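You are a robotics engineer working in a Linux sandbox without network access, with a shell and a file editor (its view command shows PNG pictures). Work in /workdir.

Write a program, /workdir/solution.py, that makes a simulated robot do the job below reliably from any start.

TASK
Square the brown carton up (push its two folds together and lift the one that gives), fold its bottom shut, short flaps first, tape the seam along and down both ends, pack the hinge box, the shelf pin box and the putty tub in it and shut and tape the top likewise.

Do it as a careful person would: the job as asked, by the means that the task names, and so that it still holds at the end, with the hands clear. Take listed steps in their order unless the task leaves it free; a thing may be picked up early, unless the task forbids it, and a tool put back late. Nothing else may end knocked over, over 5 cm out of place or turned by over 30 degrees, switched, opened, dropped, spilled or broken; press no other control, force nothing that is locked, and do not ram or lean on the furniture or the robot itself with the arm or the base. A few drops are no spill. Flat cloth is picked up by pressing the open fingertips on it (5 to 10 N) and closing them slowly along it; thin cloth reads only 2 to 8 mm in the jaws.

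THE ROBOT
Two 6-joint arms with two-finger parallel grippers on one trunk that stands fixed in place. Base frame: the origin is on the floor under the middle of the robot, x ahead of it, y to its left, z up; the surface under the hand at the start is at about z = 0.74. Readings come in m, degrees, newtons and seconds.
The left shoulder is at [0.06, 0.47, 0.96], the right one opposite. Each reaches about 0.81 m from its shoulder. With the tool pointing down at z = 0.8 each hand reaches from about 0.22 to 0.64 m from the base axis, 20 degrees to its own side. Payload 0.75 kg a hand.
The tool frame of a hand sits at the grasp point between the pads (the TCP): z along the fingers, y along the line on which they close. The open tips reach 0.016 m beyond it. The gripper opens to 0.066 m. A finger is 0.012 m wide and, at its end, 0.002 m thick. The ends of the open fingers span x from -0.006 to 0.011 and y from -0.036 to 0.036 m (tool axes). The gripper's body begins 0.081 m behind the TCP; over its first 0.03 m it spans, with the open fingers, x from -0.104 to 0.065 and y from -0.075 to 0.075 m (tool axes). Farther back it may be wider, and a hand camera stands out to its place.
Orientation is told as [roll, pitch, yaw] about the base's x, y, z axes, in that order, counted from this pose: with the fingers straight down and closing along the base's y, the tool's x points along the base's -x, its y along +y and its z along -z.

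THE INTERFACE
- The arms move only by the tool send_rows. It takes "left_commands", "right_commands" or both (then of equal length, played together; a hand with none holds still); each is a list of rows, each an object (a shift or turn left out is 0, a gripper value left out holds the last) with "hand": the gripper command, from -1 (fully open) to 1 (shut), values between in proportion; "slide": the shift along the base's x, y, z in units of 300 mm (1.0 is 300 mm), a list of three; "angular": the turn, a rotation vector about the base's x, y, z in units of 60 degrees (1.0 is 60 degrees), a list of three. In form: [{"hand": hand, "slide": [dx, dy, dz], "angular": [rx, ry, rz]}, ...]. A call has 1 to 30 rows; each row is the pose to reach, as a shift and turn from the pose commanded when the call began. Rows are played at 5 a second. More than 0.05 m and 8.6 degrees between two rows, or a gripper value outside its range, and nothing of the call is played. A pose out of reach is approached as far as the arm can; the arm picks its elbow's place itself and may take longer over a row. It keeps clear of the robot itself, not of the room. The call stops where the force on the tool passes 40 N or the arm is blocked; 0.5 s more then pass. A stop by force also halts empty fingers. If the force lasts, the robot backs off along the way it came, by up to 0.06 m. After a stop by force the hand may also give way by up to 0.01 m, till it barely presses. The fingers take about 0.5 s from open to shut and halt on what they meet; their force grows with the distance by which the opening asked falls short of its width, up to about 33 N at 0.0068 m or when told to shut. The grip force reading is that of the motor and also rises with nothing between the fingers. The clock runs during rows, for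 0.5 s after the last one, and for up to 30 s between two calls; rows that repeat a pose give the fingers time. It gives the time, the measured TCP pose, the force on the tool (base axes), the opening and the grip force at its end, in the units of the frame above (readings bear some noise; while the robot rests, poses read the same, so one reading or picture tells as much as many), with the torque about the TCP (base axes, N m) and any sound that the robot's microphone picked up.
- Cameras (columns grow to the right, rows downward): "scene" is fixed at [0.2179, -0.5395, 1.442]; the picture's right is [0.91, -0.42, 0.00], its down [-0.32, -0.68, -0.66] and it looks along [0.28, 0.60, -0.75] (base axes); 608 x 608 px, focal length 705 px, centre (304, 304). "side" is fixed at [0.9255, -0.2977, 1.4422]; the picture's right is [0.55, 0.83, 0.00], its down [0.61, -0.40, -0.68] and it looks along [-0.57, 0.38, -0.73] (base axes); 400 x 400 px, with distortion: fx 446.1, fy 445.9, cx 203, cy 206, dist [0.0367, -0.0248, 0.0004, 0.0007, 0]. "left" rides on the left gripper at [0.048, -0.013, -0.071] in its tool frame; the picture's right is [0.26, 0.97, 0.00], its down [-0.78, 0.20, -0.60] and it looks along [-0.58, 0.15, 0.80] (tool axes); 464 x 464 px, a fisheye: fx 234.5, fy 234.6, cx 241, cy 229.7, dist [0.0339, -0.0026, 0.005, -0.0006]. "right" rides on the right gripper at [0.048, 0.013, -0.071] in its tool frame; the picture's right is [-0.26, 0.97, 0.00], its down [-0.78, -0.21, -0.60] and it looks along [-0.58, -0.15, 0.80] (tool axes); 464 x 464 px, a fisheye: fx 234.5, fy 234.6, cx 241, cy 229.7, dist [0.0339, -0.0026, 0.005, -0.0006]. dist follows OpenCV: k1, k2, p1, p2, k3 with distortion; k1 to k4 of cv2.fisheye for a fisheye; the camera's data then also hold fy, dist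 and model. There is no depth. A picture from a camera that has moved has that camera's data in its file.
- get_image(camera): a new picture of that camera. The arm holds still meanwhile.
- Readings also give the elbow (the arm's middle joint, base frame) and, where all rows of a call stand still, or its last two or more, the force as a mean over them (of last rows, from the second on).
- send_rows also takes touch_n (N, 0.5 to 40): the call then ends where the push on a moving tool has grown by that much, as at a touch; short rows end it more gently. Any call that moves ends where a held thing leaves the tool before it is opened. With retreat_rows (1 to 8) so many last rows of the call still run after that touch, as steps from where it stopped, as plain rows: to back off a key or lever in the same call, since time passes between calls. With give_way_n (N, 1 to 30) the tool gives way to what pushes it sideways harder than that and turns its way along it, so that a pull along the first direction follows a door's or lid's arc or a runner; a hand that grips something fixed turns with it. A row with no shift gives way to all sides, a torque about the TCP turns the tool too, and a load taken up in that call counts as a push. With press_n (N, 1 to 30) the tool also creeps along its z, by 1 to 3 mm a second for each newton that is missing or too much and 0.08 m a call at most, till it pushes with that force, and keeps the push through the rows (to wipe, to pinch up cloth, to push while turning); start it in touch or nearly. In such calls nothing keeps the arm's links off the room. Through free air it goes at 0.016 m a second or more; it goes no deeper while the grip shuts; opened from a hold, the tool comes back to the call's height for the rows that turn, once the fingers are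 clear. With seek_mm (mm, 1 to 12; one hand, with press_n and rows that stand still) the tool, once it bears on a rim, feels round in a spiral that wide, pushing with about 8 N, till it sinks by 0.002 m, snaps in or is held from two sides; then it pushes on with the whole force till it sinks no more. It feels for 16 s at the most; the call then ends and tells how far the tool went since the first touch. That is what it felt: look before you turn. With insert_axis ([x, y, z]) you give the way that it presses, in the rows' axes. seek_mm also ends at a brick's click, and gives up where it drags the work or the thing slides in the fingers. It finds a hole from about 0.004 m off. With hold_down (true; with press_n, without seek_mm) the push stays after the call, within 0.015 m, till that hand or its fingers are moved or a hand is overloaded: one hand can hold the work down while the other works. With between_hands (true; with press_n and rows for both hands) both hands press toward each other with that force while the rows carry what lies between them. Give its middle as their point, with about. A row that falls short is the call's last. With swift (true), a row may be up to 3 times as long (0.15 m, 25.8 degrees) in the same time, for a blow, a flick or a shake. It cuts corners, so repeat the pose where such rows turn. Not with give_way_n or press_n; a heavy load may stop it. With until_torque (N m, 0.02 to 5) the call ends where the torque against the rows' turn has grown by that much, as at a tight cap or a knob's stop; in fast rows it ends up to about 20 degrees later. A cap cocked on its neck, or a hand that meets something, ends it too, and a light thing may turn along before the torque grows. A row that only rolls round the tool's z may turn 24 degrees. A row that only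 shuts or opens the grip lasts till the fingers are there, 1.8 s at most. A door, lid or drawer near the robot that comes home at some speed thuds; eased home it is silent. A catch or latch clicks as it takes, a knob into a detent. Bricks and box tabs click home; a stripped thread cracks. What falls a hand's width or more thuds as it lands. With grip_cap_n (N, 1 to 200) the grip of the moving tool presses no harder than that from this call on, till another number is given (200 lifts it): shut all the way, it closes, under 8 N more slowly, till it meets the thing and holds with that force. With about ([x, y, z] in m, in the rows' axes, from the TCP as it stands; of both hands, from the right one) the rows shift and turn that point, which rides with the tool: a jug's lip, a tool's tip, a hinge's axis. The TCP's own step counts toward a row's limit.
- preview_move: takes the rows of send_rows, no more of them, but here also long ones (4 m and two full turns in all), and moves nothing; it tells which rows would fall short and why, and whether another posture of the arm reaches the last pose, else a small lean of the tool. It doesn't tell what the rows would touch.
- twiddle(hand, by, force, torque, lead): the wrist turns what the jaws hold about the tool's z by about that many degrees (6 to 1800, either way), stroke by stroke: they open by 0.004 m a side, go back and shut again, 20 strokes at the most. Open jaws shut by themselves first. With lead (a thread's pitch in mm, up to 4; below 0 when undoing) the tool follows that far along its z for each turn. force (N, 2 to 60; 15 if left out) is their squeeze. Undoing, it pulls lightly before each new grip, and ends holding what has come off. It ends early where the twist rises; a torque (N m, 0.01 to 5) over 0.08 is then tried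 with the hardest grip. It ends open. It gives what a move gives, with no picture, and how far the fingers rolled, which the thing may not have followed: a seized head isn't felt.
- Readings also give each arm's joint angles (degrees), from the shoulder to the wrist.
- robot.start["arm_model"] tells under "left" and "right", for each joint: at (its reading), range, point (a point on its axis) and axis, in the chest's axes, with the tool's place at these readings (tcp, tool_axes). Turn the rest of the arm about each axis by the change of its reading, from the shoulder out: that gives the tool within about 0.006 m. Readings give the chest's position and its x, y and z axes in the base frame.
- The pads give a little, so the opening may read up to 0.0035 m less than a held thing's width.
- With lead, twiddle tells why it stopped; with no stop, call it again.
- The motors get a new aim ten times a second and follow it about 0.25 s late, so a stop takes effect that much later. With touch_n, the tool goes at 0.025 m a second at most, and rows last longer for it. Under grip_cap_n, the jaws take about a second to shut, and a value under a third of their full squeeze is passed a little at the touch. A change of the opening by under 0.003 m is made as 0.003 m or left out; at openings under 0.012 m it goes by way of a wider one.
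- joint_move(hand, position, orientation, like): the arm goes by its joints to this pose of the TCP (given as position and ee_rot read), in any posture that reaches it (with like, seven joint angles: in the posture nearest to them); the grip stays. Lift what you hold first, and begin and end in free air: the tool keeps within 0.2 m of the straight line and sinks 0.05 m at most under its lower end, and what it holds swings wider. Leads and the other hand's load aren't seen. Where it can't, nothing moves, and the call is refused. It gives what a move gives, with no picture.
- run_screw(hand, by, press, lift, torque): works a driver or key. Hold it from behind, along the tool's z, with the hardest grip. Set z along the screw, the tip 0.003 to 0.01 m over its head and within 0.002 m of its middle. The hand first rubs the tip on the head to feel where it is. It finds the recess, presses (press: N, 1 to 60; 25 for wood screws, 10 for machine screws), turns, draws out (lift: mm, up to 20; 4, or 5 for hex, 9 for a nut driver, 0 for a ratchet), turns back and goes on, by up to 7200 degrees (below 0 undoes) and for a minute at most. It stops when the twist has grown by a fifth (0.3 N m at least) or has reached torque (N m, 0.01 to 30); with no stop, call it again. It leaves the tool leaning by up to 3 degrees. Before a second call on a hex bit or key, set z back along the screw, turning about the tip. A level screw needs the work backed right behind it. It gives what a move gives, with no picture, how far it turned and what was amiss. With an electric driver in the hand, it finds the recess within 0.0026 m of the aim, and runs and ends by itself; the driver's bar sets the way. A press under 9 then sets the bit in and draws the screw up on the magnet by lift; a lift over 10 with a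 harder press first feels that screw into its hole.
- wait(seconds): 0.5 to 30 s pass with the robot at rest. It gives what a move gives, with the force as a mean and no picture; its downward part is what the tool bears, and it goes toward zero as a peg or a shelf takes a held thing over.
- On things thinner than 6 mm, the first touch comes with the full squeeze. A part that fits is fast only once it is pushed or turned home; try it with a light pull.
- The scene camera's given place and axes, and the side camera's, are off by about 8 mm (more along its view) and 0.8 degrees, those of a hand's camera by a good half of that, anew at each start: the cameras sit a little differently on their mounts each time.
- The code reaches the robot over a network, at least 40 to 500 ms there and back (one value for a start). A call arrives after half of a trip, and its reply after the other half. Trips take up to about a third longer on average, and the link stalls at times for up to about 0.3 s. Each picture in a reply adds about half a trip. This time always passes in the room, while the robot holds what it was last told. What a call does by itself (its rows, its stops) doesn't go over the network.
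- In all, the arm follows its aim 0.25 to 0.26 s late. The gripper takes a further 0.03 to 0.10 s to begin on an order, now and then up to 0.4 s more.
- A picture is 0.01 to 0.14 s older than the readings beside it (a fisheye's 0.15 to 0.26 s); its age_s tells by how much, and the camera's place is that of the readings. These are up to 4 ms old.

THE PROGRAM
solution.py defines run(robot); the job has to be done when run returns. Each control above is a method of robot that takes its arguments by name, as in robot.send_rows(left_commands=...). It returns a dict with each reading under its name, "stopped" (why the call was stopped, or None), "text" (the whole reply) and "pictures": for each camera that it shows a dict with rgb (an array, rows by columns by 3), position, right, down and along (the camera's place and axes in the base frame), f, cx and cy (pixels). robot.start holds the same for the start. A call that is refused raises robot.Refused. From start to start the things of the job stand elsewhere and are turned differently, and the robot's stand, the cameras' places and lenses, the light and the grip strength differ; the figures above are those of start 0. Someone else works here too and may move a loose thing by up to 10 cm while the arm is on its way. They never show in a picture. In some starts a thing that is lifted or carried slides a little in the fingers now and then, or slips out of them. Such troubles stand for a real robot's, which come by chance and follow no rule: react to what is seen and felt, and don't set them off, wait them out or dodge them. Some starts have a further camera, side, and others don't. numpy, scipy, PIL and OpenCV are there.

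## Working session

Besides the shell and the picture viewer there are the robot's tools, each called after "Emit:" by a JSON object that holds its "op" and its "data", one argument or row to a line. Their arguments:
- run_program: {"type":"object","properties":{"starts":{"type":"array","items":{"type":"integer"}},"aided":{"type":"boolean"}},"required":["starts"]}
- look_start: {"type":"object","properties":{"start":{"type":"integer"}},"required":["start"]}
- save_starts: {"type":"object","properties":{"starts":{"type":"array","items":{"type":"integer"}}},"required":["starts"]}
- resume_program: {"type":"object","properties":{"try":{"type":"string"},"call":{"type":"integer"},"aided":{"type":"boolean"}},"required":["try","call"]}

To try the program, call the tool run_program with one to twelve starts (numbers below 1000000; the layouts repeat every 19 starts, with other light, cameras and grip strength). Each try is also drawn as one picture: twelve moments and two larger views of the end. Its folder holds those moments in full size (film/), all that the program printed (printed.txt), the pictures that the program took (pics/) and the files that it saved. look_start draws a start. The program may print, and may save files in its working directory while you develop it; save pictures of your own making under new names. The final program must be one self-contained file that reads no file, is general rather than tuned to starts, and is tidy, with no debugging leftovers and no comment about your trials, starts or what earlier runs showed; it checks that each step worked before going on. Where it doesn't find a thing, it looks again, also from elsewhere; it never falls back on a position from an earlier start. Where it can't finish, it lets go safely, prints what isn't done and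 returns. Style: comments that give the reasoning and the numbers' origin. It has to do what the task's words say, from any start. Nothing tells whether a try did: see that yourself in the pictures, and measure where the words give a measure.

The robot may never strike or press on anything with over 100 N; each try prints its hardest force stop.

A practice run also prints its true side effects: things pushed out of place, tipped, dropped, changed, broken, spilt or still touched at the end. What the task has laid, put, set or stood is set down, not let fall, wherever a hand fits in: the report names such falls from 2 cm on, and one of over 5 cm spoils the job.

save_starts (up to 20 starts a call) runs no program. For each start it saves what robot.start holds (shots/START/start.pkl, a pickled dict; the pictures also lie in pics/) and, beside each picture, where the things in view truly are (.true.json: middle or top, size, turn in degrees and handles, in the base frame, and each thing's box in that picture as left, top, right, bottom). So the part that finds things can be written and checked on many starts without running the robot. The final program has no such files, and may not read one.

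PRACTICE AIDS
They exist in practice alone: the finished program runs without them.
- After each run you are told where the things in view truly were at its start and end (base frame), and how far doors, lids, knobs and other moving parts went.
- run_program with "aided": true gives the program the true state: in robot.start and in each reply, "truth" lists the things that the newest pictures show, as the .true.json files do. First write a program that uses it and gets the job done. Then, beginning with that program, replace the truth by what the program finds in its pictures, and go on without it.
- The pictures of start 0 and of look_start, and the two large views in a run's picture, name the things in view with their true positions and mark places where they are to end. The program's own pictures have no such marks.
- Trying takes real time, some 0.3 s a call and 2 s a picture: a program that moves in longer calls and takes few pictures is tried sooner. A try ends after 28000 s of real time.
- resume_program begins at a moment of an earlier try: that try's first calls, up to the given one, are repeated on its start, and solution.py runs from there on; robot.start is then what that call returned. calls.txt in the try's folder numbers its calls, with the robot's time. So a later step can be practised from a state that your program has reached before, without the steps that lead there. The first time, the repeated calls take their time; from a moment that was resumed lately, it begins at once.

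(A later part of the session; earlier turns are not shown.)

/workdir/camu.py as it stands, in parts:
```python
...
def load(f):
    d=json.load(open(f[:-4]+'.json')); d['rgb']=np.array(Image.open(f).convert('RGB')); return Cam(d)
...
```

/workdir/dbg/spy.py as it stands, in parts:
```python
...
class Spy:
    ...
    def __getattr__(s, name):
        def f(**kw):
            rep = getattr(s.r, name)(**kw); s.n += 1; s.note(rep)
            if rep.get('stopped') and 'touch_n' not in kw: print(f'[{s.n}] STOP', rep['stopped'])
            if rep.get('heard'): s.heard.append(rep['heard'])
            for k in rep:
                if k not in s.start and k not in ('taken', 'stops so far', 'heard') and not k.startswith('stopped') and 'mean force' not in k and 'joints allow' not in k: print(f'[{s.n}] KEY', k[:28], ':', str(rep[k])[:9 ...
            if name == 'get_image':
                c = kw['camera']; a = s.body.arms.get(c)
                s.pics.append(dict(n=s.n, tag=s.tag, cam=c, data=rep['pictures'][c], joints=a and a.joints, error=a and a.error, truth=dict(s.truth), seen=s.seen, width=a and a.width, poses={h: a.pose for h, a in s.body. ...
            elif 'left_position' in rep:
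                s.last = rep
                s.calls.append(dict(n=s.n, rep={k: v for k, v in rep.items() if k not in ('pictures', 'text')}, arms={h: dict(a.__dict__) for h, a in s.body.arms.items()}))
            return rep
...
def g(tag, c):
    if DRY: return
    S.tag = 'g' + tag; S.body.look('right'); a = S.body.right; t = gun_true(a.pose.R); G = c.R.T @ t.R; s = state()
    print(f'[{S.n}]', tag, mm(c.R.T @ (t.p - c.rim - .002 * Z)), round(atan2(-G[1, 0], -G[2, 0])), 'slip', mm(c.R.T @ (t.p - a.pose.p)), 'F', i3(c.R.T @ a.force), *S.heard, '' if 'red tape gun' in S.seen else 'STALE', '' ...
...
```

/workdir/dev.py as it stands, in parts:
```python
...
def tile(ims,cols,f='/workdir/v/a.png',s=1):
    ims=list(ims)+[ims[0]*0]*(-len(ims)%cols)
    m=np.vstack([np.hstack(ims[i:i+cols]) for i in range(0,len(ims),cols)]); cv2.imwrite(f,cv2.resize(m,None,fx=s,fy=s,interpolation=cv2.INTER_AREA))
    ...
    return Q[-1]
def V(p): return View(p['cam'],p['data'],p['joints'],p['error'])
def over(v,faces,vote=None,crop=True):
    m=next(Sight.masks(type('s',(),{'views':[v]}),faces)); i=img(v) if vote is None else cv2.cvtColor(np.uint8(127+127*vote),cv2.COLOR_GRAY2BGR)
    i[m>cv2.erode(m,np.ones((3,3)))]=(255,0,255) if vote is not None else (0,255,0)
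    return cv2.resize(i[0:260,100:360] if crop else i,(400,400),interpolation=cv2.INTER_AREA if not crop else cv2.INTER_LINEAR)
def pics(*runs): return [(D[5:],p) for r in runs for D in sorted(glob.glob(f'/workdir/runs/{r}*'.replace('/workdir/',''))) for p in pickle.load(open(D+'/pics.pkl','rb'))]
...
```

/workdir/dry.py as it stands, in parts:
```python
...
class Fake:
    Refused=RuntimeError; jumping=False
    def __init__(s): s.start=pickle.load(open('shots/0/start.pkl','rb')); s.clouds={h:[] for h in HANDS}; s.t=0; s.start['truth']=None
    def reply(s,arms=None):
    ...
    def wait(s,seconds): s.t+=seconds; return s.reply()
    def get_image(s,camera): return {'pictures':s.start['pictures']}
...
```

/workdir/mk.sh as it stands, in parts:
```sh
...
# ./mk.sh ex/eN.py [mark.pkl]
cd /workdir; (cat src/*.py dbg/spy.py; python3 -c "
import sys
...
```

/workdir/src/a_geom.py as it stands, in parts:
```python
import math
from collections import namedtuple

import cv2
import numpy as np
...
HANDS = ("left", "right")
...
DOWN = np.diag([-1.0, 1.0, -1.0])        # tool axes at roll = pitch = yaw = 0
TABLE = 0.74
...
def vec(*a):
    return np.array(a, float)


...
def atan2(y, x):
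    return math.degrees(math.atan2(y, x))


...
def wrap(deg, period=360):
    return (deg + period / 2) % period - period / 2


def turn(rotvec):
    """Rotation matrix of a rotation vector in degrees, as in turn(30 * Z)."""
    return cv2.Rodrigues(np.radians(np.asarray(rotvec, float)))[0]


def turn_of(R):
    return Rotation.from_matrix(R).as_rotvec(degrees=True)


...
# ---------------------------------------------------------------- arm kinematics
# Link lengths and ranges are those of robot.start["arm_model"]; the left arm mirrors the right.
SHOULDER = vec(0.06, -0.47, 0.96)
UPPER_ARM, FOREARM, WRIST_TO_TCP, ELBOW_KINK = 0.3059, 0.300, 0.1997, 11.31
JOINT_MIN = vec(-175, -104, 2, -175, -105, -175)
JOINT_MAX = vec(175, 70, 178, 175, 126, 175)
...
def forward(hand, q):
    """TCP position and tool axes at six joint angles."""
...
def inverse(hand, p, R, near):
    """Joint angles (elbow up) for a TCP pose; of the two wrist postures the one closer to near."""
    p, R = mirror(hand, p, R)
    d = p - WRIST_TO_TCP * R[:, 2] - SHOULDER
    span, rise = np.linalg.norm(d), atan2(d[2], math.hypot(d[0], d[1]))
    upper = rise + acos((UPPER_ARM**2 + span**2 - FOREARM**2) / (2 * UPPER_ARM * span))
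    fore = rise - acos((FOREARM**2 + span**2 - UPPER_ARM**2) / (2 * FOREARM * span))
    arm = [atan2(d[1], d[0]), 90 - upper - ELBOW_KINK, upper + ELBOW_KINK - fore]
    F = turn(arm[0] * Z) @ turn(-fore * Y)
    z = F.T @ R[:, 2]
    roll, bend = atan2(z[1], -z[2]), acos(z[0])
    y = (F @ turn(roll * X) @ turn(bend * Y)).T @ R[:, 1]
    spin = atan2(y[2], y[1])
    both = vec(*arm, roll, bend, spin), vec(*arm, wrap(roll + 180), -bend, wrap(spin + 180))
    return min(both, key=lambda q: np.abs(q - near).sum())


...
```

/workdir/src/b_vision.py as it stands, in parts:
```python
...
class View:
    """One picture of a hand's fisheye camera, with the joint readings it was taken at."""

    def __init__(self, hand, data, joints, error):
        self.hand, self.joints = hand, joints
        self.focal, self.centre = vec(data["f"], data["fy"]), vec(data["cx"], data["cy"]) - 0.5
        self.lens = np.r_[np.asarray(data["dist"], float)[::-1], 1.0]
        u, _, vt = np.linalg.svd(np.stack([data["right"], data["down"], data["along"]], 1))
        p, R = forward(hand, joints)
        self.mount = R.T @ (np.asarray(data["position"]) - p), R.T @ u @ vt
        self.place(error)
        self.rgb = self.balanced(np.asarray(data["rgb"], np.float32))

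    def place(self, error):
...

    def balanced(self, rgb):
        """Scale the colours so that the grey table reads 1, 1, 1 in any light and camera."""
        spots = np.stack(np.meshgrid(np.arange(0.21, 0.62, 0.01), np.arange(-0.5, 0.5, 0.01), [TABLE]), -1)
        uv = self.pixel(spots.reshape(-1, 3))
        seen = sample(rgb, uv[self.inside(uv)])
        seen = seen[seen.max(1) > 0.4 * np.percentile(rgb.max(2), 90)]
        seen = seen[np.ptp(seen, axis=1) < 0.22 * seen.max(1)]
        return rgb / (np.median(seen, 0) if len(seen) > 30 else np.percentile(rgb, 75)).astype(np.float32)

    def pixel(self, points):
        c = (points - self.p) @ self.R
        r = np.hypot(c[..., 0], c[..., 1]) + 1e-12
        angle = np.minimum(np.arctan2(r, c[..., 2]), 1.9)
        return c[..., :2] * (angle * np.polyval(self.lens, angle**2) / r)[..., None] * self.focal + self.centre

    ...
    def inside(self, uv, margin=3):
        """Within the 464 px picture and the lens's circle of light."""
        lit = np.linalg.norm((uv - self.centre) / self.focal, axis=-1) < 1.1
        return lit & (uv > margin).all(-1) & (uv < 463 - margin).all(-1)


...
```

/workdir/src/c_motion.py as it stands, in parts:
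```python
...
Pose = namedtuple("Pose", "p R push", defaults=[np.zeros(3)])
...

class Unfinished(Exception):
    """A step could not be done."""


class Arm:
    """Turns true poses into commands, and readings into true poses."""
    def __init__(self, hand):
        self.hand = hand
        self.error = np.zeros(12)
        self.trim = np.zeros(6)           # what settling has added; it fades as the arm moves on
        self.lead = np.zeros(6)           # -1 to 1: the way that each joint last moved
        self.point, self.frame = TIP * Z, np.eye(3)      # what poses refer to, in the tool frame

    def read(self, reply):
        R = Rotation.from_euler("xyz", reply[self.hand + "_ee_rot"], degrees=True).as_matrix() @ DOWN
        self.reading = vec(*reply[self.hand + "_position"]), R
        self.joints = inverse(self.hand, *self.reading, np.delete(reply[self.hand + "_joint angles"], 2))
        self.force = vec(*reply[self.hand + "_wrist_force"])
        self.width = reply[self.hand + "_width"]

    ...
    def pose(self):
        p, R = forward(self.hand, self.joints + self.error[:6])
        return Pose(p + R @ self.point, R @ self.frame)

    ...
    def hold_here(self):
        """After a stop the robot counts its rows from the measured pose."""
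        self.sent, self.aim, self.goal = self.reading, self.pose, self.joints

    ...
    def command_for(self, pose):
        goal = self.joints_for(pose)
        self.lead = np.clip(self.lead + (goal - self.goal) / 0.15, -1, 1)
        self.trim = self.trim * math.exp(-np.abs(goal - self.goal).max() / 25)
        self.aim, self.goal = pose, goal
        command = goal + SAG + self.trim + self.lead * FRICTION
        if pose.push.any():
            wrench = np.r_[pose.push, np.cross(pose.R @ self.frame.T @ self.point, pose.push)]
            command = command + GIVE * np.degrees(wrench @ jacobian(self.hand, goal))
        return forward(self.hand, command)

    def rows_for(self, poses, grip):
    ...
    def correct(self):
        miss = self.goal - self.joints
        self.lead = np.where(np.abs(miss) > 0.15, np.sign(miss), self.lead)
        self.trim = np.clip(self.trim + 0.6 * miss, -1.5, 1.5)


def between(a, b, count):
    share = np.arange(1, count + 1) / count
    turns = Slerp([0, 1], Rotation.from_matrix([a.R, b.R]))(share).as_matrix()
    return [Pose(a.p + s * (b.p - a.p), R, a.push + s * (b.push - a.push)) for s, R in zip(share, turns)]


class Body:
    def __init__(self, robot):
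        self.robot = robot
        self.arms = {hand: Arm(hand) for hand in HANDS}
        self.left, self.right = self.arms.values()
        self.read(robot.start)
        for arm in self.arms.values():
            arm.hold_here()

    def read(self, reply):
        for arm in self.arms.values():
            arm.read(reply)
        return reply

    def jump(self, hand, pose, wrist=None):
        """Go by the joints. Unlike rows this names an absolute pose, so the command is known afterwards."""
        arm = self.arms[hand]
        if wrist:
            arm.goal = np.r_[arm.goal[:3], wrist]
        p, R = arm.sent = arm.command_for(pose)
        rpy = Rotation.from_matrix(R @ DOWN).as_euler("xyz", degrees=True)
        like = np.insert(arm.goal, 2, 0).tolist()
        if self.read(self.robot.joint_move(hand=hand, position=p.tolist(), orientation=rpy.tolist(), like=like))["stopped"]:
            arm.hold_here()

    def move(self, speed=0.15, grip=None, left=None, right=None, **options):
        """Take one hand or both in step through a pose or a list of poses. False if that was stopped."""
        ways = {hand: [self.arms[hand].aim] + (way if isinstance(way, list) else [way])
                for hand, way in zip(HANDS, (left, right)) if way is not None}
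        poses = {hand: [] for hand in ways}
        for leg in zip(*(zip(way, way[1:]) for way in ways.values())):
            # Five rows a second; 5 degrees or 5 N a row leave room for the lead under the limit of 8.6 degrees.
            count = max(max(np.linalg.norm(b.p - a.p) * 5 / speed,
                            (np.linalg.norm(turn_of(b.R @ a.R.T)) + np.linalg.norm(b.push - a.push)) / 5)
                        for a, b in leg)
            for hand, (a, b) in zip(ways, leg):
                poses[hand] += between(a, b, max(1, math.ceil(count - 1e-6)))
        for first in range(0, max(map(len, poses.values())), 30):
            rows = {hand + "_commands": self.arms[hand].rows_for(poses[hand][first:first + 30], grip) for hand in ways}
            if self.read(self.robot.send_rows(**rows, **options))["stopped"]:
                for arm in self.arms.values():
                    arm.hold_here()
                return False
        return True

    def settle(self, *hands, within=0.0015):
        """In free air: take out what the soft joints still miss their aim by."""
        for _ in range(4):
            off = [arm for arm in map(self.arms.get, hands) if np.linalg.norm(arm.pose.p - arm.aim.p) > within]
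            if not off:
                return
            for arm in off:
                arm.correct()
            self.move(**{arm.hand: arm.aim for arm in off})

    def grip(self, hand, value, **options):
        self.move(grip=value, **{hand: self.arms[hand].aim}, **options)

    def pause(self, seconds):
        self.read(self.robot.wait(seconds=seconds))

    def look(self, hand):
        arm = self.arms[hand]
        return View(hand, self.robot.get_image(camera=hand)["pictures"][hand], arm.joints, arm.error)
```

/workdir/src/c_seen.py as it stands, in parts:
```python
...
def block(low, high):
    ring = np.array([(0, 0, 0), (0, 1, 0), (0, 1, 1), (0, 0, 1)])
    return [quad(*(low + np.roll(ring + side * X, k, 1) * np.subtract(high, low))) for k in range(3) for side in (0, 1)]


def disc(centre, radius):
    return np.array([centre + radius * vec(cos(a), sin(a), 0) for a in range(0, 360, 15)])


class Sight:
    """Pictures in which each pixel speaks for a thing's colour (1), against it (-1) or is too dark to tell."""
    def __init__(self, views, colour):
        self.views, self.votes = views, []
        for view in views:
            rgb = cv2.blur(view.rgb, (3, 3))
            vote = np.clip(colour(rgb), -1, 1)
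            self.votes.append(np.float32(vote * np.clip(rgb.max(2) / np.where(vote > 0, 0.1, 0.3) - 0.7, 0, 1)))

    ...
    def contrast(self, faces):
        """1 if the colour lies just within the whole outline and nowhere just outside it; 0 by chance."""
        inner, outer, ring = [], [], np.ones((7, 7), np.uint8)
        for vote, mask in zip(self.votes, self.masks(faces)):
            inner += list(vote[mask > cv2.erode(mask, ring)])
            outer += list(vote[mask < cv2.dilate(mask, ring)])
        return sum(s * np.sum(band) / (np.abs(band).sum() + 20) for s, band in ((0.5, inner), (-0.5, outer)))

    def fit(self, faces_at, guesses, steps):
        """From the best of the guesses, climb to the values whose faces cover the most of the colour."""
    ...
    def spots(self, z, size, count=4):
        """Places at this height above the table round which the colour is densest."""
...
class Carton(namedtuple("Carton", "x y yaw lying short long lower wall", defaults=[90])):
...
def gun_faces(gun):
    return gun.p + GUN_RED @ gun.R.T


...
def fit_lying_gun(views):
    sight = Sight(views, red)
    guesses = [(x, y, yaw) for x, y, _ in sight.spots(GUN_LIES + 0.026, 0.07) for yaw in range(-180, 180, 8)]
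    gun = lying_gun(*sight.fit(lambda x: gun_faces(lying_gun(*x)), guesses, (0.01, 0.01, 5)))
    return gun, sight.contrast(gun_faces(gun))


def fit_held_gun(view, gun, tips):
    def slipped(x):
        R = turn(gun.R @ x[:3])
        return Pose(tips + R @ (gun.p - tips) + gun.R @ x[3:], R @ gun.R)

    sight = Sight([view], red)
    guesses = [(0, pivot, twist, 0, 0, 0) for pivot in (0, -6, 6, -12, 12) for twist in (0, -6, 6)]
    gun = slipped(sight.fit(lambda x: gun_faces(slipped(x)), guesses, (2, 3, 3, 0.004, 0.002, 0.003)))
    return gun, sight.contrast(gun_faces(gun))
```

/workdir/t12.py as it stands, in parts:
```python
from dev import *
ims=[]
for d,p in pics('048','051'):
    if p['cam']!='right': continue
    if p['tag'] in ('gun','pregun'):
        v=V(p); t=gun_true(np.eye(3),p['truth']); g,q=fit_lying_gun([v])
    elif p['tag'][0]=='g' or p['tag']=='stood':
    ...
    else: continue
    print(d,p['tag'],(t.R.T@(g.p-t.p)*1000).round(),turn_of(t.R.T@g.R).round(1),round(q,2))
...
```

View /workdir/v/a.png

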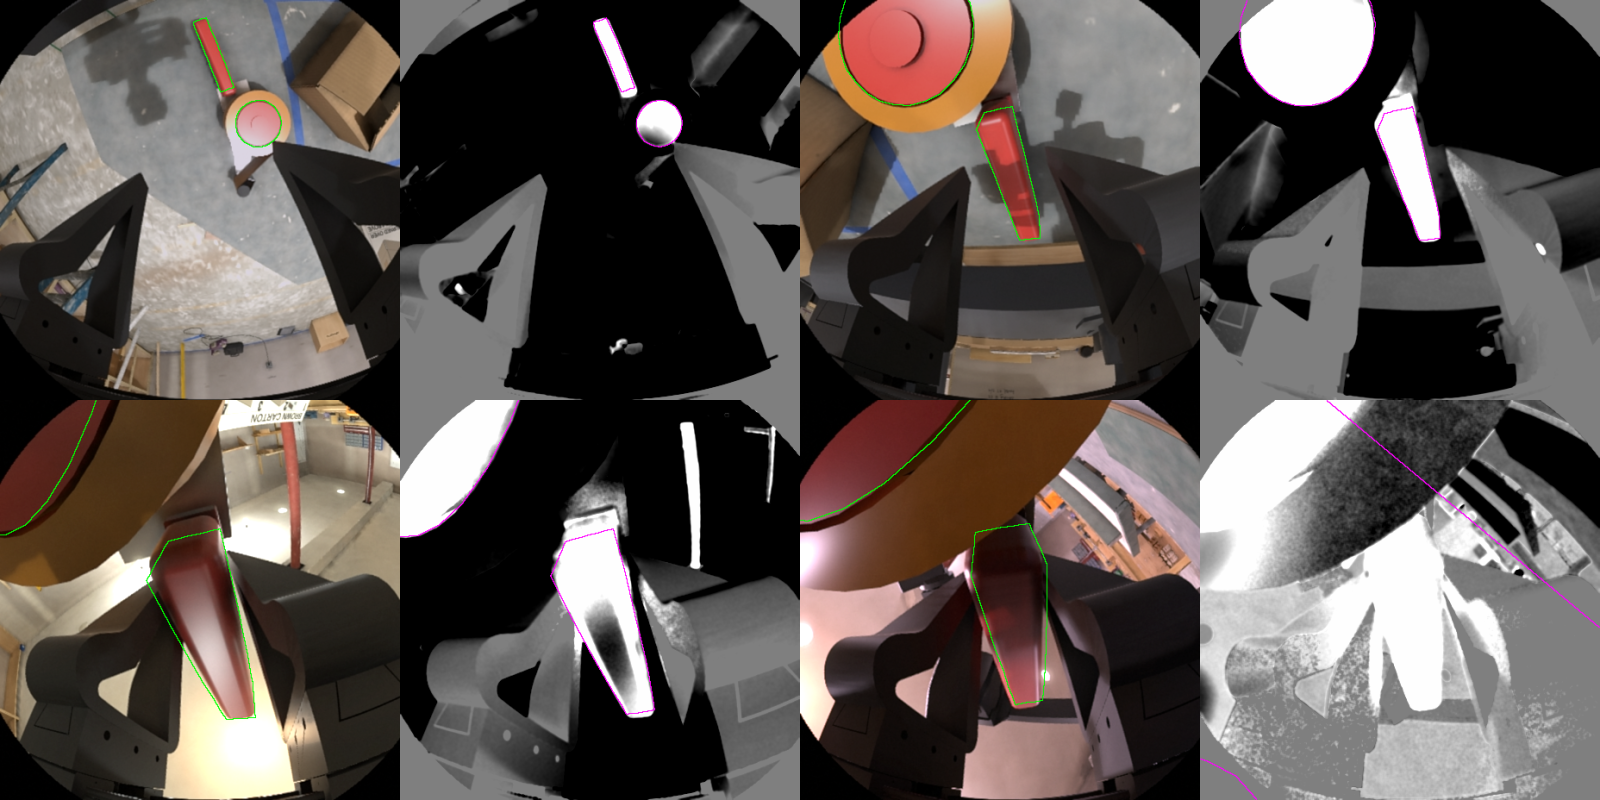

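```bash
cd /workdir && python3 - <<'E'
from dev import *
import collections
R=collections.defaultdict(list)
for d,p in pics('045','051'):
    if p['cam'] in HANDS and p['tag'][:1] not in 'gd' or p['tag']=='':
        v=V(p); raw=np.asarray(p['data']['rgb'],float); g=raw.sum((0,1))/v.rgb.sum((0,1))
        R[d,p['cam']].append((*(g[[0,2]]/g[1]),g[1],g[1]/np.percentile(raw[...,1],75)))
for k,r in R.items(): print(k,len(r),np.percentile(r,[5,50,95],axis=0).T.round(2).tolist())
E
```

```text
('045_start1', 'left') 10 [[0.97, 0.97, 0.98], [0.92, 0.92, 0.94], [147.84, 161.3, 173.77], [0.88, 0.94, 0.99]]
('045_start1', 'right') 10 [[0.97, 0.97, 0.98], [0.94, 0.94, 0.95], [141.38, 159.2, 165.43], [0.87, 0.96, 0.99]]
('045_start2', 'left') 9 [[0.98, 0.99, 0.99], [0.95, 0.95, 0.96], [154.47, 173.61, 187.4], [0.96, 1.02, 1.05]]
('045_start2', 'right') 9 [[1.02, 1.02, 1.03], [0.94, 0.95, 0.96], [150.4, 154.55, 179.87], [0.89, 0.9, 1.0]]
('045_start3', 'left') 10 [[0.98, 0.98, 0.98], [0.95, 0.96, 0.97], [118.96, 132.7, 138.09], [0.89, 0.98, 1.01]]
('045_start3', 'right') 10 [[1.0, 1.01, 1.01], [0.94, 0.94, 0.95], [141.5, 146.02, 157.29], [0.9, 0.96, 0.99]]
('051_start1', 'left') 17 [[0.95, 0.97, 0.98], [0.9, 0.93, 0.93], [147.68, 167.49, 179.78], [0.94, 0.97, 1.08]]
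('051_start1', 'right') 13 [[0.97, 0.97, 0.98], [0.94, 0.94, 0.97], [128.8, 161.02, 170.48], [0.92, 0.97, 1.04]]
```

```bash
cd /workdir && python3 - <<'E'
s=open('src/b_vision.py').read()
s=s.replace("def __init__(self, hand, data, joints, error):","def __init__(self, hand, data, joints, error, cast=None):")
s=s.replace('''        self.rgb = self.balanced(np.asarray(data["rgb"], np.float32))
''','''        rgb = np.asarray(data["rgb"], np.float32)
        self.cast = self.table_tint(rgb) if cast is None else cast
        # The lit table, a picture's upper quartile, now reads 1, 1, 1 in any light and camera.
        self.rgb = rgb / np.float32(self.cast * np.percentile(rgb[..., 1], 75))
''')
s=s.replace('''    def balanced(self, rgb):
        """Scale the colours so that the grey table reads 1, 1, 1 in any light and camera."""''','''    def table_tint(self, rgb):
        """The camera's colour cast, from the grey table."""''')
s=s.replace("        return rgb / (np.median(seen, 0) if len(seen) > 30 else np.percentile(rgb, 75)).astype(np.float32)","        return np.median(seen / seen[:, 1:2], 0) if len(seen) > 30 else np.ones(3)")
open('src/b_vision.py','w').write(s)
s=open('src/c_motion.py').read()
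s=s.replace('''        return View(hand, self.robot.get_image(camera=hand)["pictures"][hand], arm.joints, arm.error)''','''        view = View(hand, self.robot.get_image(camera=hand)["pictures"][hand], arm.joints, arm.error, arm.cast)
        arm.cast = view.cast
        return view''').replace("        self.error = np.zeros(12)\n","        self.error, self.cast = np.zeros(12), None      # see View\n")
open('src/c_motion.py','w').write(s)
s=open('dev.py').read()
s=s.replace("p['joints'],p['error'])","p['joints'],p['error'],p.get('cast',vec(.98,1,.94)))")
open('dev.py','w').write(s)
s=open('dbg/spy.py').read()
s=s.replace("error=a and a.error,","error=a and a.error, cast=a and a.cast,")
open('dbg/spy.py','w').write(s)
s=open('src/c_seen.py').read()
a=s.index("    def slipped(x):"); z=s.index("    return gun, sight.contrast(gun_faces(gun))",a)
s=s[:a]+'''    def slipped(x):
        pivot, twist, along, deep = x
        R = turn(gun.R @ vec(0, pivot, twist))
        return Pose(tips + R @ (gun.p - tips) + gun.R @ vec(along, 0, deep), R @ gun.R)

    sight = Sight([view], red)
    guesses = [(pivot, twist, 0, 0) for pivot in (0, -6, 6, -12, 12) for twist in (0, -6, 6)]
    gun = slipped(sight.fit(lambda x: gun_faces(slipped(x)), guesses, (3, 3, 0.004, 0.003)))
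'''+s[z:].rstrip()+'''


# ---------------------------------------------------------------- the goods
def blue(rgb):
    r, g, b = np.moveaxis(rgb, 2, 0)
    return (((b - np.maximum(r, g)) / (b + 0.1) - 0.15) / 0.08).clip(-0.3)


def green(rgb):
    r, g, b = np.moveaxis(rgb, 2, 0)
    return (((g - np.maximum(r, b)) / (g + 0.3) - 0.19) / 0.06).clip(-0.3)


def yellow(rgb):
    r, g, b = np.moveaxis(rgb, 2, 0)
    return ((np.minimum(r - b, 2 * g - r - b) / (r + 0.2) - 0.16) / 0.08).clip(-0.3)


Good = namedtuple("Good", "name colour size")
GOODS = (Good("hinge box", blue, (0.1, 0.052, 0.036)), Good("shelf pin box", green, (0.075, 0.045, 0.03)),
         Good("putty tub", yellow, (0.054, 0.054, 0.04)))
RETURNS_BOARD = TABLE + 0.012


def good_faces(good, size):
    """What has the good's colour, about the middle of its top: all of a box, the lid of the tub."""
    if good.colour is yellow:
        return np.array([disc(-depth * Z, size[0] / 2) for depth in (0, 0.004, 0.008)])
    return np.array(block(np.multiply(size, (-0.5, -0.5, -1)), np.multiply(size, (0.5, 0.5, 0))))


def fit_good(views, good):
    sight, fits = Sight(views, good.colour), []
    for x, y, _ in sight.spots(RETURNS_BOARD + good.size[2], good.size[0]):
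        for ground in RETURNS_BOARD, TABLE:
            shape = good_faces(good, good.size)

            def faces_at(place):
                return vec(*place[:2], ground + good.size[2]) + shape @ turn(place[2] * Z).T

            place = sight.fit(faces_at, [(x, y, yaw) for yaw in range(0, 180, 15)], (0.008, 0.008, 10))
            fits.append((Pose(vec(*place[:2], ground + good.size[2]), turn(place[2] * Z)), sight.contrast(faces_at(place))))
    return max(fits, key=lambda fit: fit[1])


'''
open('src/c_seen.py','w').write(s)
s=open('src/g_pack.py').read()
s='\n'.join(l for l in s.split('\n') if not l.startswith(('Good =','GOODS =')))
open('src/g_pack.py','w').write(s)
E
python3 t12.py | cut -c1-70
cat > t13.py <<'E'
from dev import *
import json
ims=[]
def test(tag,v,T,lim=6):
    out=[]
    for g in GOODS:
        if g.name not in T: continue
        t=T[g.name]; f,q=fit_good([v],g); e=(f.p-vec(*t['centre'])-g.size[2]/2*Z)*1000
        out.append(f"{e.round().astype(int)} {wrap(atan2(f.R[1,0],f.R[0,0])-t['yaw'],180)*(g!=GOODS[2]):.0f} q{q:.2f}")
        if (np.linalg.norm(e[:2])>lim or q<.5) and v.inside(v.pixel(vec(*t['centre'])),20): ims.extend(over(v,f.p+good_faces(g,g.size)@f.R.T,w,crop=False) for w in (None,Sight([v],g.colour).votes[0]))
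    print(tag,' | '.join(out))
for d,p in pics('051'):
    if p['tag'][:3] in ('goo','pre') and p['cam']=='left': test(p['tag'],V(p),{k:t for k,t in p['truth'].items() if k in p['seen'] and t.get('centre',(0,0))[1]>.25})
for i in range(19):
    s=pickle.load(open(f'shots/{i}/start.pkl','rb')); a=Arm('left'); a.read(s)
    T=json.load(open(glob.glob(f'shots/{i}/pics/*left.true.json')[0])); T=T if isinstance(T,list) else T['things']
    test(i,View('left',s['pictures']['left'],a.joints,a.error),{t['name']:t for t in T},40)
if ims: tile(ims[:12],4)
E
python3 t13.py
```

```text
048_start1 gun [ 2.  4. -0.] [0.  0.  0.8] 0.83
048_start1 pregun [-0. -0. -0.] [ 0.  0. -0.] 0.8
048_start1 stood [-3. -6.  9.] [-2.8 -3.6 -2.3] 0.53
048_start1 gheld [-2.  0. -0.] [ 0.3 -0.9 -0.5] 0.61
048_start1 gpress [-2.  1. -2.] [ 0.3 -0.9 -0.2] 0.49
048_start1 gcorner [-1.  3. -8.] [-1.3  0.1  0.4] 0.48
048_start1 gin [-2. -1.  3.] [-0.2 -2.8 -0.7] 0.5
048_start1 gedge [-2.  2.  3.] [-1.3 -1.8 -0.3] 0.59
048_start1 ground [-3.  6. -6.] [-2.3  2.   1.2] 0.33
048_start1 gend [-4.  2.  0.] [-3.4  0.7 -0.3] 0.33
048_start1 gcut [-3.  7. -5.] [-3.   1.1  1.6] 0.33
048_start1 gup [-3.  6. -0.] [-3.   0.1  1.1] 0.42
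051_start1 gun [1. 3. 0.] [-0.  -0.   0.4] 0.79
051_start1 pregun [-0.  0.  0.] [-0. -0. -0.] 0.77
051_start1 stood [-3. -2.  3.] [-1.7 -2.5 -1.5] 0.54
051_start1 gheld [-2. -1. -3.] [ 2.2 -0.8 -0.4] 0.65
051_start1 gpress [-3. -2.  8.] [-3.4 -2.8 -1.1] 0.57
051_start1 gcorner [-2. -3. -0.] [-2.3 -0.6 -1. ] 0.6
051_start1 gin [-2. -1.  4.] [-2.8 -1.6 -0.5] 0.62
051_start1 gedge [-2.  1.  2.] [-2.4 -1.1 -0.3] 0.55
051_start1 ground [-3.  5. -2.] [-4.8  1.3  0.8] 0.37
051_start1 gend [-4.  2. -0.] [-5.7  1.3 -0.4] 0.27
051_start1 gcut [-4.  7. -7.] [-6.5  2.5  1.5] 0.35
051_start1 gup [-4.  8. -6.] [-5.4  2.   1.7] 0.38
goods [-1 -1  0] 0 q0.86 | [-2 -1  0] 1 q0.87 | [-1  0  0] -0 q0.76
prehinge box [-2 -2  0] 0 q0.93 | [ 0 -2  0] -0 q0.74 | [-1 -5  0] -0 q0.85
goods [-1 -1  0] 1 q0.87 | [-1  0  0] -0 q0.74
preshelf pin box [-1 -2  0] 1 q0.86 | [-1 -4  0] -0 q0.69
goods [ 1 -1  0] -0 q0.65
preputty tub [ 0 -1  0] -0 q0.85
0 [-4 -6  0] 1 q0.79 | [ -4  -6 -12] 2 q0.67 | [ -5 -13   0] -0 q0.79
1 [ 3 -6  0] 0 q0.88 | [  0  -5 -12] -0 q0.86 | [ 0 -3  0] -0 q0.56
2 [11 17  0] -1 q0.76 | [ 26   6 -12] 89 q0.46 | [ 7 23  0] 0 q0.52
3 [-1 -5  0] 3 q0.85 | [ 0 -9  0] 4 q0.86 | [  1 -13   0] 0 q0.66
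4 [ 1 17  0] -1 q0.76 | [  8  19 -12] -4 q0.73 | [ 15  18 -12] 0 q0.81
5 [-11  -9   0] 2 q0.81 | [ -7  -4 -12] -1 q0.77 | [-9 -6  0] 0 q0.74
6 [15  4  0] -1 q0.83 | [ 15   8 -12] -0 q0.59 | [13  7  0] 0 q0.90
7 [25 26  0] -4 q0.56 | [ 23  33 -12] -2 q0.62 | [ 6 26  0] 0 q0.56
8 [ 16 -15   0] 8 q0.89 | [ 15 -28 -12] 7 q0.80 | [ -83 -990    0] -0 q0.00
9 [-12  -3   0] -0 q0.83 | [-11   3 -12] -1 q0.84 | [-15   1   0] 0 q0.50
10 [-4 -6  0] -1 q0.84 | [-10   0 -12] 8 q0.30 | [-4 -8  0] -0 q0.87
11 [-20  -7   0] 1 q0.92 | [-22  -1 -12] 5 q0.41 | [-21  -3   0] -0 q0.85
12 [9 5 0] -0 q0.91 | [9 7 0] -7 q0.56 | [7 4 0] 0 q0.82
13 [21 10  0] -4 q0.90 | [ 32  22 -12] -2 q0.70 | [35 17  0] 0 q0.78
14 [ -6   5 -12] 0 q0.78 | [-10   5 -12] -0 q0.73 | [-12  -1   0] -0 q0.75
15 [ -8 -10 -12] -2 q0.81 | [ -8  -8 -12] -3 q0.74 | [ -9 -13   0] 0 q0.80
16 [-14 -11   0] 2 q0.76 | [-15  -5 -12] 9 q0.34 | [-12  -3   0] -0 q0.80
17 [-5  9  0] 2 q0.76 | [  0  17 -12] -0 q0.66 | [  4  16 -12] -0 q0.80
18 [ 12 -22 -12] -65 q0.35 | [  3  -2 -12] -0 q0.47 | [ -8 -15   0] 0 q0.84
```

```bash
cd /workdir; cat > t14.py <<'E'
from dev import *
import json
ims=[]
for i in (0,1,2,6,7,9,10,11,12,16,18,13):
    s=pickle.load(open(f'shots/{i}/start.pkl','rb')); a=Arm('left'); a.read(s); v=View('left',s['pictures']['left'],a.joints,a.error)
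    T=json.load(open(glob.glob(f'shots/{i}/pics/*left.true.json')[0])); T=T if isinstance(T,list) else T['things']; T={t['name']:t for t in T}
    u=v.pixel(np.mean([T[g.name]['centre'] for g in GOODS],0)); vo=np.uint8(np.stack([Sight([v],g.colour).votes[0] for g in GOODS],-1).clip(0)*255)
    for im in (np.ascontiguousarray(np.asarray(s['pictures']['left']['rgb'])[...,::-1]),vo):
        ims.append(cv2.putText(cv2.resize(cv2.getRectSubPix(im,(170,170),tuple(map(float,u))),(200,200)),str(i),(2,14),0,.5,(0,0,255)))
tile(ims,8)
E
python3 t14.py
```

```text
(no output)
```

View /workdir/v/a.png

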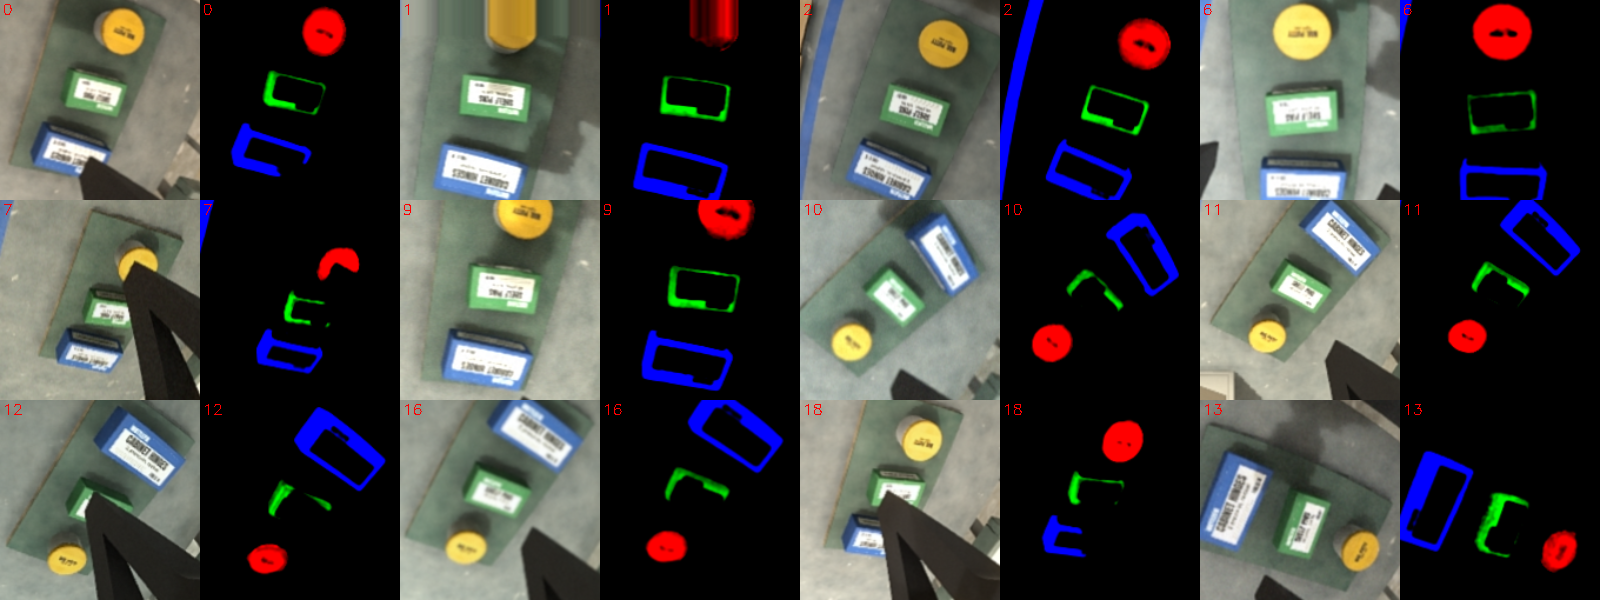

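```bash
cd /workdir && sed -i 's|(((g - np.maximum(r, b)) / (g + 0.3) - 0.19) / 0.06).clip(-0.3)|(((g - np.maximum(r, b)) / (g + 1) - 0.1) / 0.04).clip(-0.3)|' src/c_seen.py && python3 t13.py | cut -d'|' -f2 | tr '\n' ';'; python3 - <<'E'
from dev import *
import dev
for d,p in pics('051'):
    if p['tag'][:3]=='pre' and p['cam']=='left':
        g=[g for g in GOODS if g.name==p['tag'][3:]][0]; out=[]
        for z in (.74,.746,.752,.758,.764):
            dev.RETURNS_BOARD=dev.TABLE=z; out.append(round(fit_good([V(p)],g)[1],2))
        print(g.name,out)
E
```

```text
 [-1 -1  0] 0 q0.90 ; [-1 -2  0] -0 q0.77 ; [-1  0  0] -0 q0.74; [-1 -4  0] -0 q0.69;goods [ 1 -1  0] -0 q0.65;preputty tub [ 0 -1  0] -0 q0.85; [ -2  -6 -12] 0 q0.81 ; [ 2 -6  0] 1 q0.87 ; [ 9 20  0] -2 q0.88 ; [ 0 -9  0] 3 q0.91 ; [ 4 17  0] -3 q0.81 ; [ -7  -4 -12] -1 q0.86 ; [ 17   8 -12] -1 q0.76 ; [16 26  0] -2 q0.68 ; [ 14 -28 -12] 7 q0.87 ; [ -9   3 -12] -0 q0.87 ; [  0  -1 -12] -1 q0.78 ; [-16   0 -12] 1 q0.76 ; [ 16  13 -12] -3 q0.63 ; [ 32  22 -12] -1 q0.79 ; [ -9   6 -12] 0 q0.83 ; [ -8  -7 -12] -1 q0.84 ; [ -8  -3 -12] 5 q0.61 ; [  0  17 -12] 0 q0.78 ; [  3  -2 -12] 0 q0.56 ;hinge box [np.float32(0.16), np.float32(0.25), np.float32(0.93), np.float32(0.69), np.float32(0.4)]
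shelf pin box [np.float32(0.12), np.float32(0.46), np.float32(0.9), np.float32(0.68), np.float32(0.45)]
putty tub [np.float32(0.1), np.float32(0.29), np.float32(0.85), np.float32(0.71), np.float32(0.55)]
```

```bash
cd /workdir && cp -r src src_old && python3 - <<'E'
import pickle
s=pickle.load(open('shots/0/start.pkl','rb')); m=s['arm_model']['right']; print([j['range'] for j in (m['joints'] if isinstance(m,dict) and 'joints' in m else [])] or m)
s=open('src/a_geom.py').read()
s=s.replace("span, rise = np.linalg.norm(d), atan2(d[2], math.hypot(d[0], d[1]))","span = min(np.linalg.norm(d), UPPER_ARM + FOREARM - 0.003)      # never quite stretched\n    rise = atan2(d[2], math.hypot(d[0], d[1]))")
s=s.replace("from collections import namedtuple\n","from collections import namedtuple\nfrom contextlib import contextmanager, suppress\n")
open('src/a_geom.py','w').write(s)
s=open('src/c_motion.py').read()
s=s.replace('''class Unfinished(Exception):
    """A step could not be done."""
''','''class Hindered(Exception):
    """A move was cut short, or a step saw that it could not go on. It may be tried afresh."""


class Unfinished(Exception):
    """A step could not be done."""
''')
s=s.replace("        return forward(self.hand, command)\n","        return forward(self.hand, np.clip(command, JOINT_MIN, JOINT_MAX))\n")
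a=s.index("class Body:")
s=s[:a]+'''class Body:
    def __init__(self, robot):
        self.robot = robot
        self.arms = {hand: Arm(hand) for hand in HANDS}
        self.left, self.right = self.arms.values()
        self.heard = ""                   # sounds since this was last emptied
        self.unsure = set(HANDS)          # hands of which the last commanded pose isn't known
        self.read(robot.start)
        for arm in self.arms.values():
            arm.hold_here()

    def read(self, reply):
        for arm in self.arms.values():
            arm.read(reply)
        self.heard += str(reply.get("heard") or "")
        return reply

    def call(self, control, **arguments):
        """Raises Hindered unless the robot did all of it."""
        try:
            reply = self.read(control(**arguments))
            stop, short = reply["stopped"], [key for key in reply if "out of reach" in key]
        except self.robot.Refused as refusal:
            stop, short = None, [str(refusal)]
        if stop or short:
            self.unsure.update(HANDS if short else ())
            for arm in self.arms.values():
                arm.hold_here()
            raise Hindered(stop or short[0])

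    def jump(self, hand, pose, wrist=None):
        """Go by the joints. Unlike rows this names an absolute pose, so the command is known afterwards."""
        arm = self.arms[hand]
        if wrist:
            arm.goal = np.r_[arm.goal[:3], wrist]
        p, R = arm.sent = arm.command_for(pose)
        rpy = Rotation.from_matrix(R @ DOWN).as_euler("xyz", degrees=True)
        self.call(self.robot.joint_move, hand=hand, position=p.tolist(), orientation=rpy.tolist(),
                  like=np.insert(arm.goal, 2, 0).tolist())
        self.unsure.discard(hand)

    def move(self, speed=0.15, grip=None, left=None, right=None, **options):
        """Take one hand, or both in step, through a pose or a list of poses."""
        ways = {hand: way if isinstance(way, list) else [way] for hand, way in zip(HANDS, (left, right)) if way}
        for hand in sorted(self.unsure & set(ways)):
            self.jump(hand, self.arms[hand].pose)
        poses = {hand: [] for hand in ways}
        for leg in zip(*(zip([self.arms[hand].aim] + way, way) for hand, way in ways.items())):
            # Five rows a second; 5 degrees or 5 N a row leave room for the lead under the limit of 8.6 degrees.
            count = max(max(np.linalg.norm(b.p - a.p) * 5 / speed,
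                            (np.linalg.norm(turn_of(b.R @ a.R.T)) + np.linalg.norm(b.push - a.push)) / 5)
                        for a, b in leg)
            for hand, (a, b) in zip(ways, leg):
                poses[hand] += between(a, b, max(1, math.ceil(count - 1e-6)))
        for first in range(0, max(map(len, poses.values())), 30):
            rows = {hand + "_commands": self.arms[hand].rows_for(poses[hand][first:first + 30], grip) for hand in ways}
            self.call(self.robot.send_rows, **rows, **options)

    def settle(self, *hands, within=0.0015):
        """In free air: take out what the soft joints still miss their aim by."""
        for _ in range(4):
            off = [arm for arm in map(self.arms.get, hands) if np.linalg.norm(arm.pose.p - arm.aim.p) > within]
            if not off:
                return
            for arm in off:
                arm.correct()
            self.move(**{arm.hand: arm.aim for arm in off})

    def grip(self, hand, value, **options):
        self.move(grip=value, **{hand: self.arms[hand].aim}, **options)

    def pause(self, seconds):
        self.read(self.robot.wait(seconds=seconds))

    def look(self, *hands):
        """Pictures lag by up to 0.26 s, so the arms first come to rest."""
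        self.pause(0.5)
        views = []
        for arm in map(self.arms.get, hands):
            data = self.robot.get_image(camera=arm.hand)["pictures"][arm.hand]
            views.append(View(arm.hand, data, arm.joints, arm.error, arm.cast))
            arm.cast = views[-1].cast
        return views

    def withdraw(self, *hands):
        """Back along the fingers, then up to over the standing carton's flaps."""
        for hand in hands:
            p, R, _ = self.arms[hand].pose
            back = p - 0.03 * R[:, 2]
            with suppress(Hindered):
                self.move(0.06, **{hand: [Pose(back, R), Pose(vec(*back[:2], max(back[2], 1.02)), R)]})

    @contextmanager
    def attempt(self, *hands):
        """If the work within is hindered, these hands get clear; the caller then looks how things stand."""
        try:
            yield
        except Hindered as reason:
            print("Backing off:", reason)
            self.withdraw(*hands)


'''
open('src/c_motion.py','w').write(s)
E
grep -h "KEY" runs/*/printed.txt | sed 's/^\[[0-9]*\] //' | cut -c1-110 | grep -v heard | sort | uniq -c | sort -rn | head -12
```

```text
{'at': [62.24, 27.44, 0.0, 55.03, 0.14, 98.35, 61.97], 'range': [[-175.0, 175.0], [-104.0, 70.0], [0.0, 0.0], [2.0, 178.0], [-175.0, 175.0], [-105.0, 126.0], [-175.0, 175.0]], 'point': [[0.06, -0.47, -0.0481], [0.06, -0.47, 0.0], [0.06, -0.47, 0.0], [0.149, -0.3009, 0.2388], [0.2413, -0.1254, 0.265], [0.2875, -0.0377, 0.2781], [0.2866, -0.0389, 0.1734]], 'axis': [[0.0, 0.0, 1.0], [-0.8849, 0.4657, 0.0], [0.0, 0.0, 0.0], [-0.8849, 0.4657, 0.0], [0.4617, 0.8773, 0.131], [-0.8851, 0.4654, 0.0025], [-0.0089, -0.0115, -0.9999]], 'slides': [False, False, False, False, False, False, False], 'tcp': [0.2858, -0.04, 0.0784], 'tool_axes': [[-1.0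, -0.0043, 0.0082], [-0.0044, 0.9999, -0.0115], [-0.0081, -0.0115, -0.9999]]}
     14 KEY right joints allow a turn about the tool's z of : [40.0, -300.0]
     12 KEY right joints allow a turn about the tool's z of : [70.0, -270.0]
      9    KEY stops so far : 2, the hardest at 45 N
      8 KEY left joints allow a turn about the tool's z of : [270.0, -70.0]
      6 KEY left joints allow a turn about the tool's z of : [280.0, -70.0]
      6 KEY left joints allow a turn about the tool's z of : [280.0, -60.0]
      5 KEY right joints allow a turn about the tool's z of : [70.0, -280.0]
      5 KEY left hand out of reach, approached as far as the arm can : row 2 (row 2: joint 6 at its end (1 is at the s
      3 KEY left joints allow a turn about the tool's z of : [270.0, -80.0]
      3 KEY left hand out of reach, approached as far as the arm can : row 13 (row 13: the arm is stretched; short by 
      3 KEY left hand out of reach, approached as far as the arm can : row 1 (row 1: the arm is stretched; short by 0.
      3 KEY left hand out of reach, approached as far as the arm can : row 1 (row 1: joint 6 at its end (1 is at the s
```

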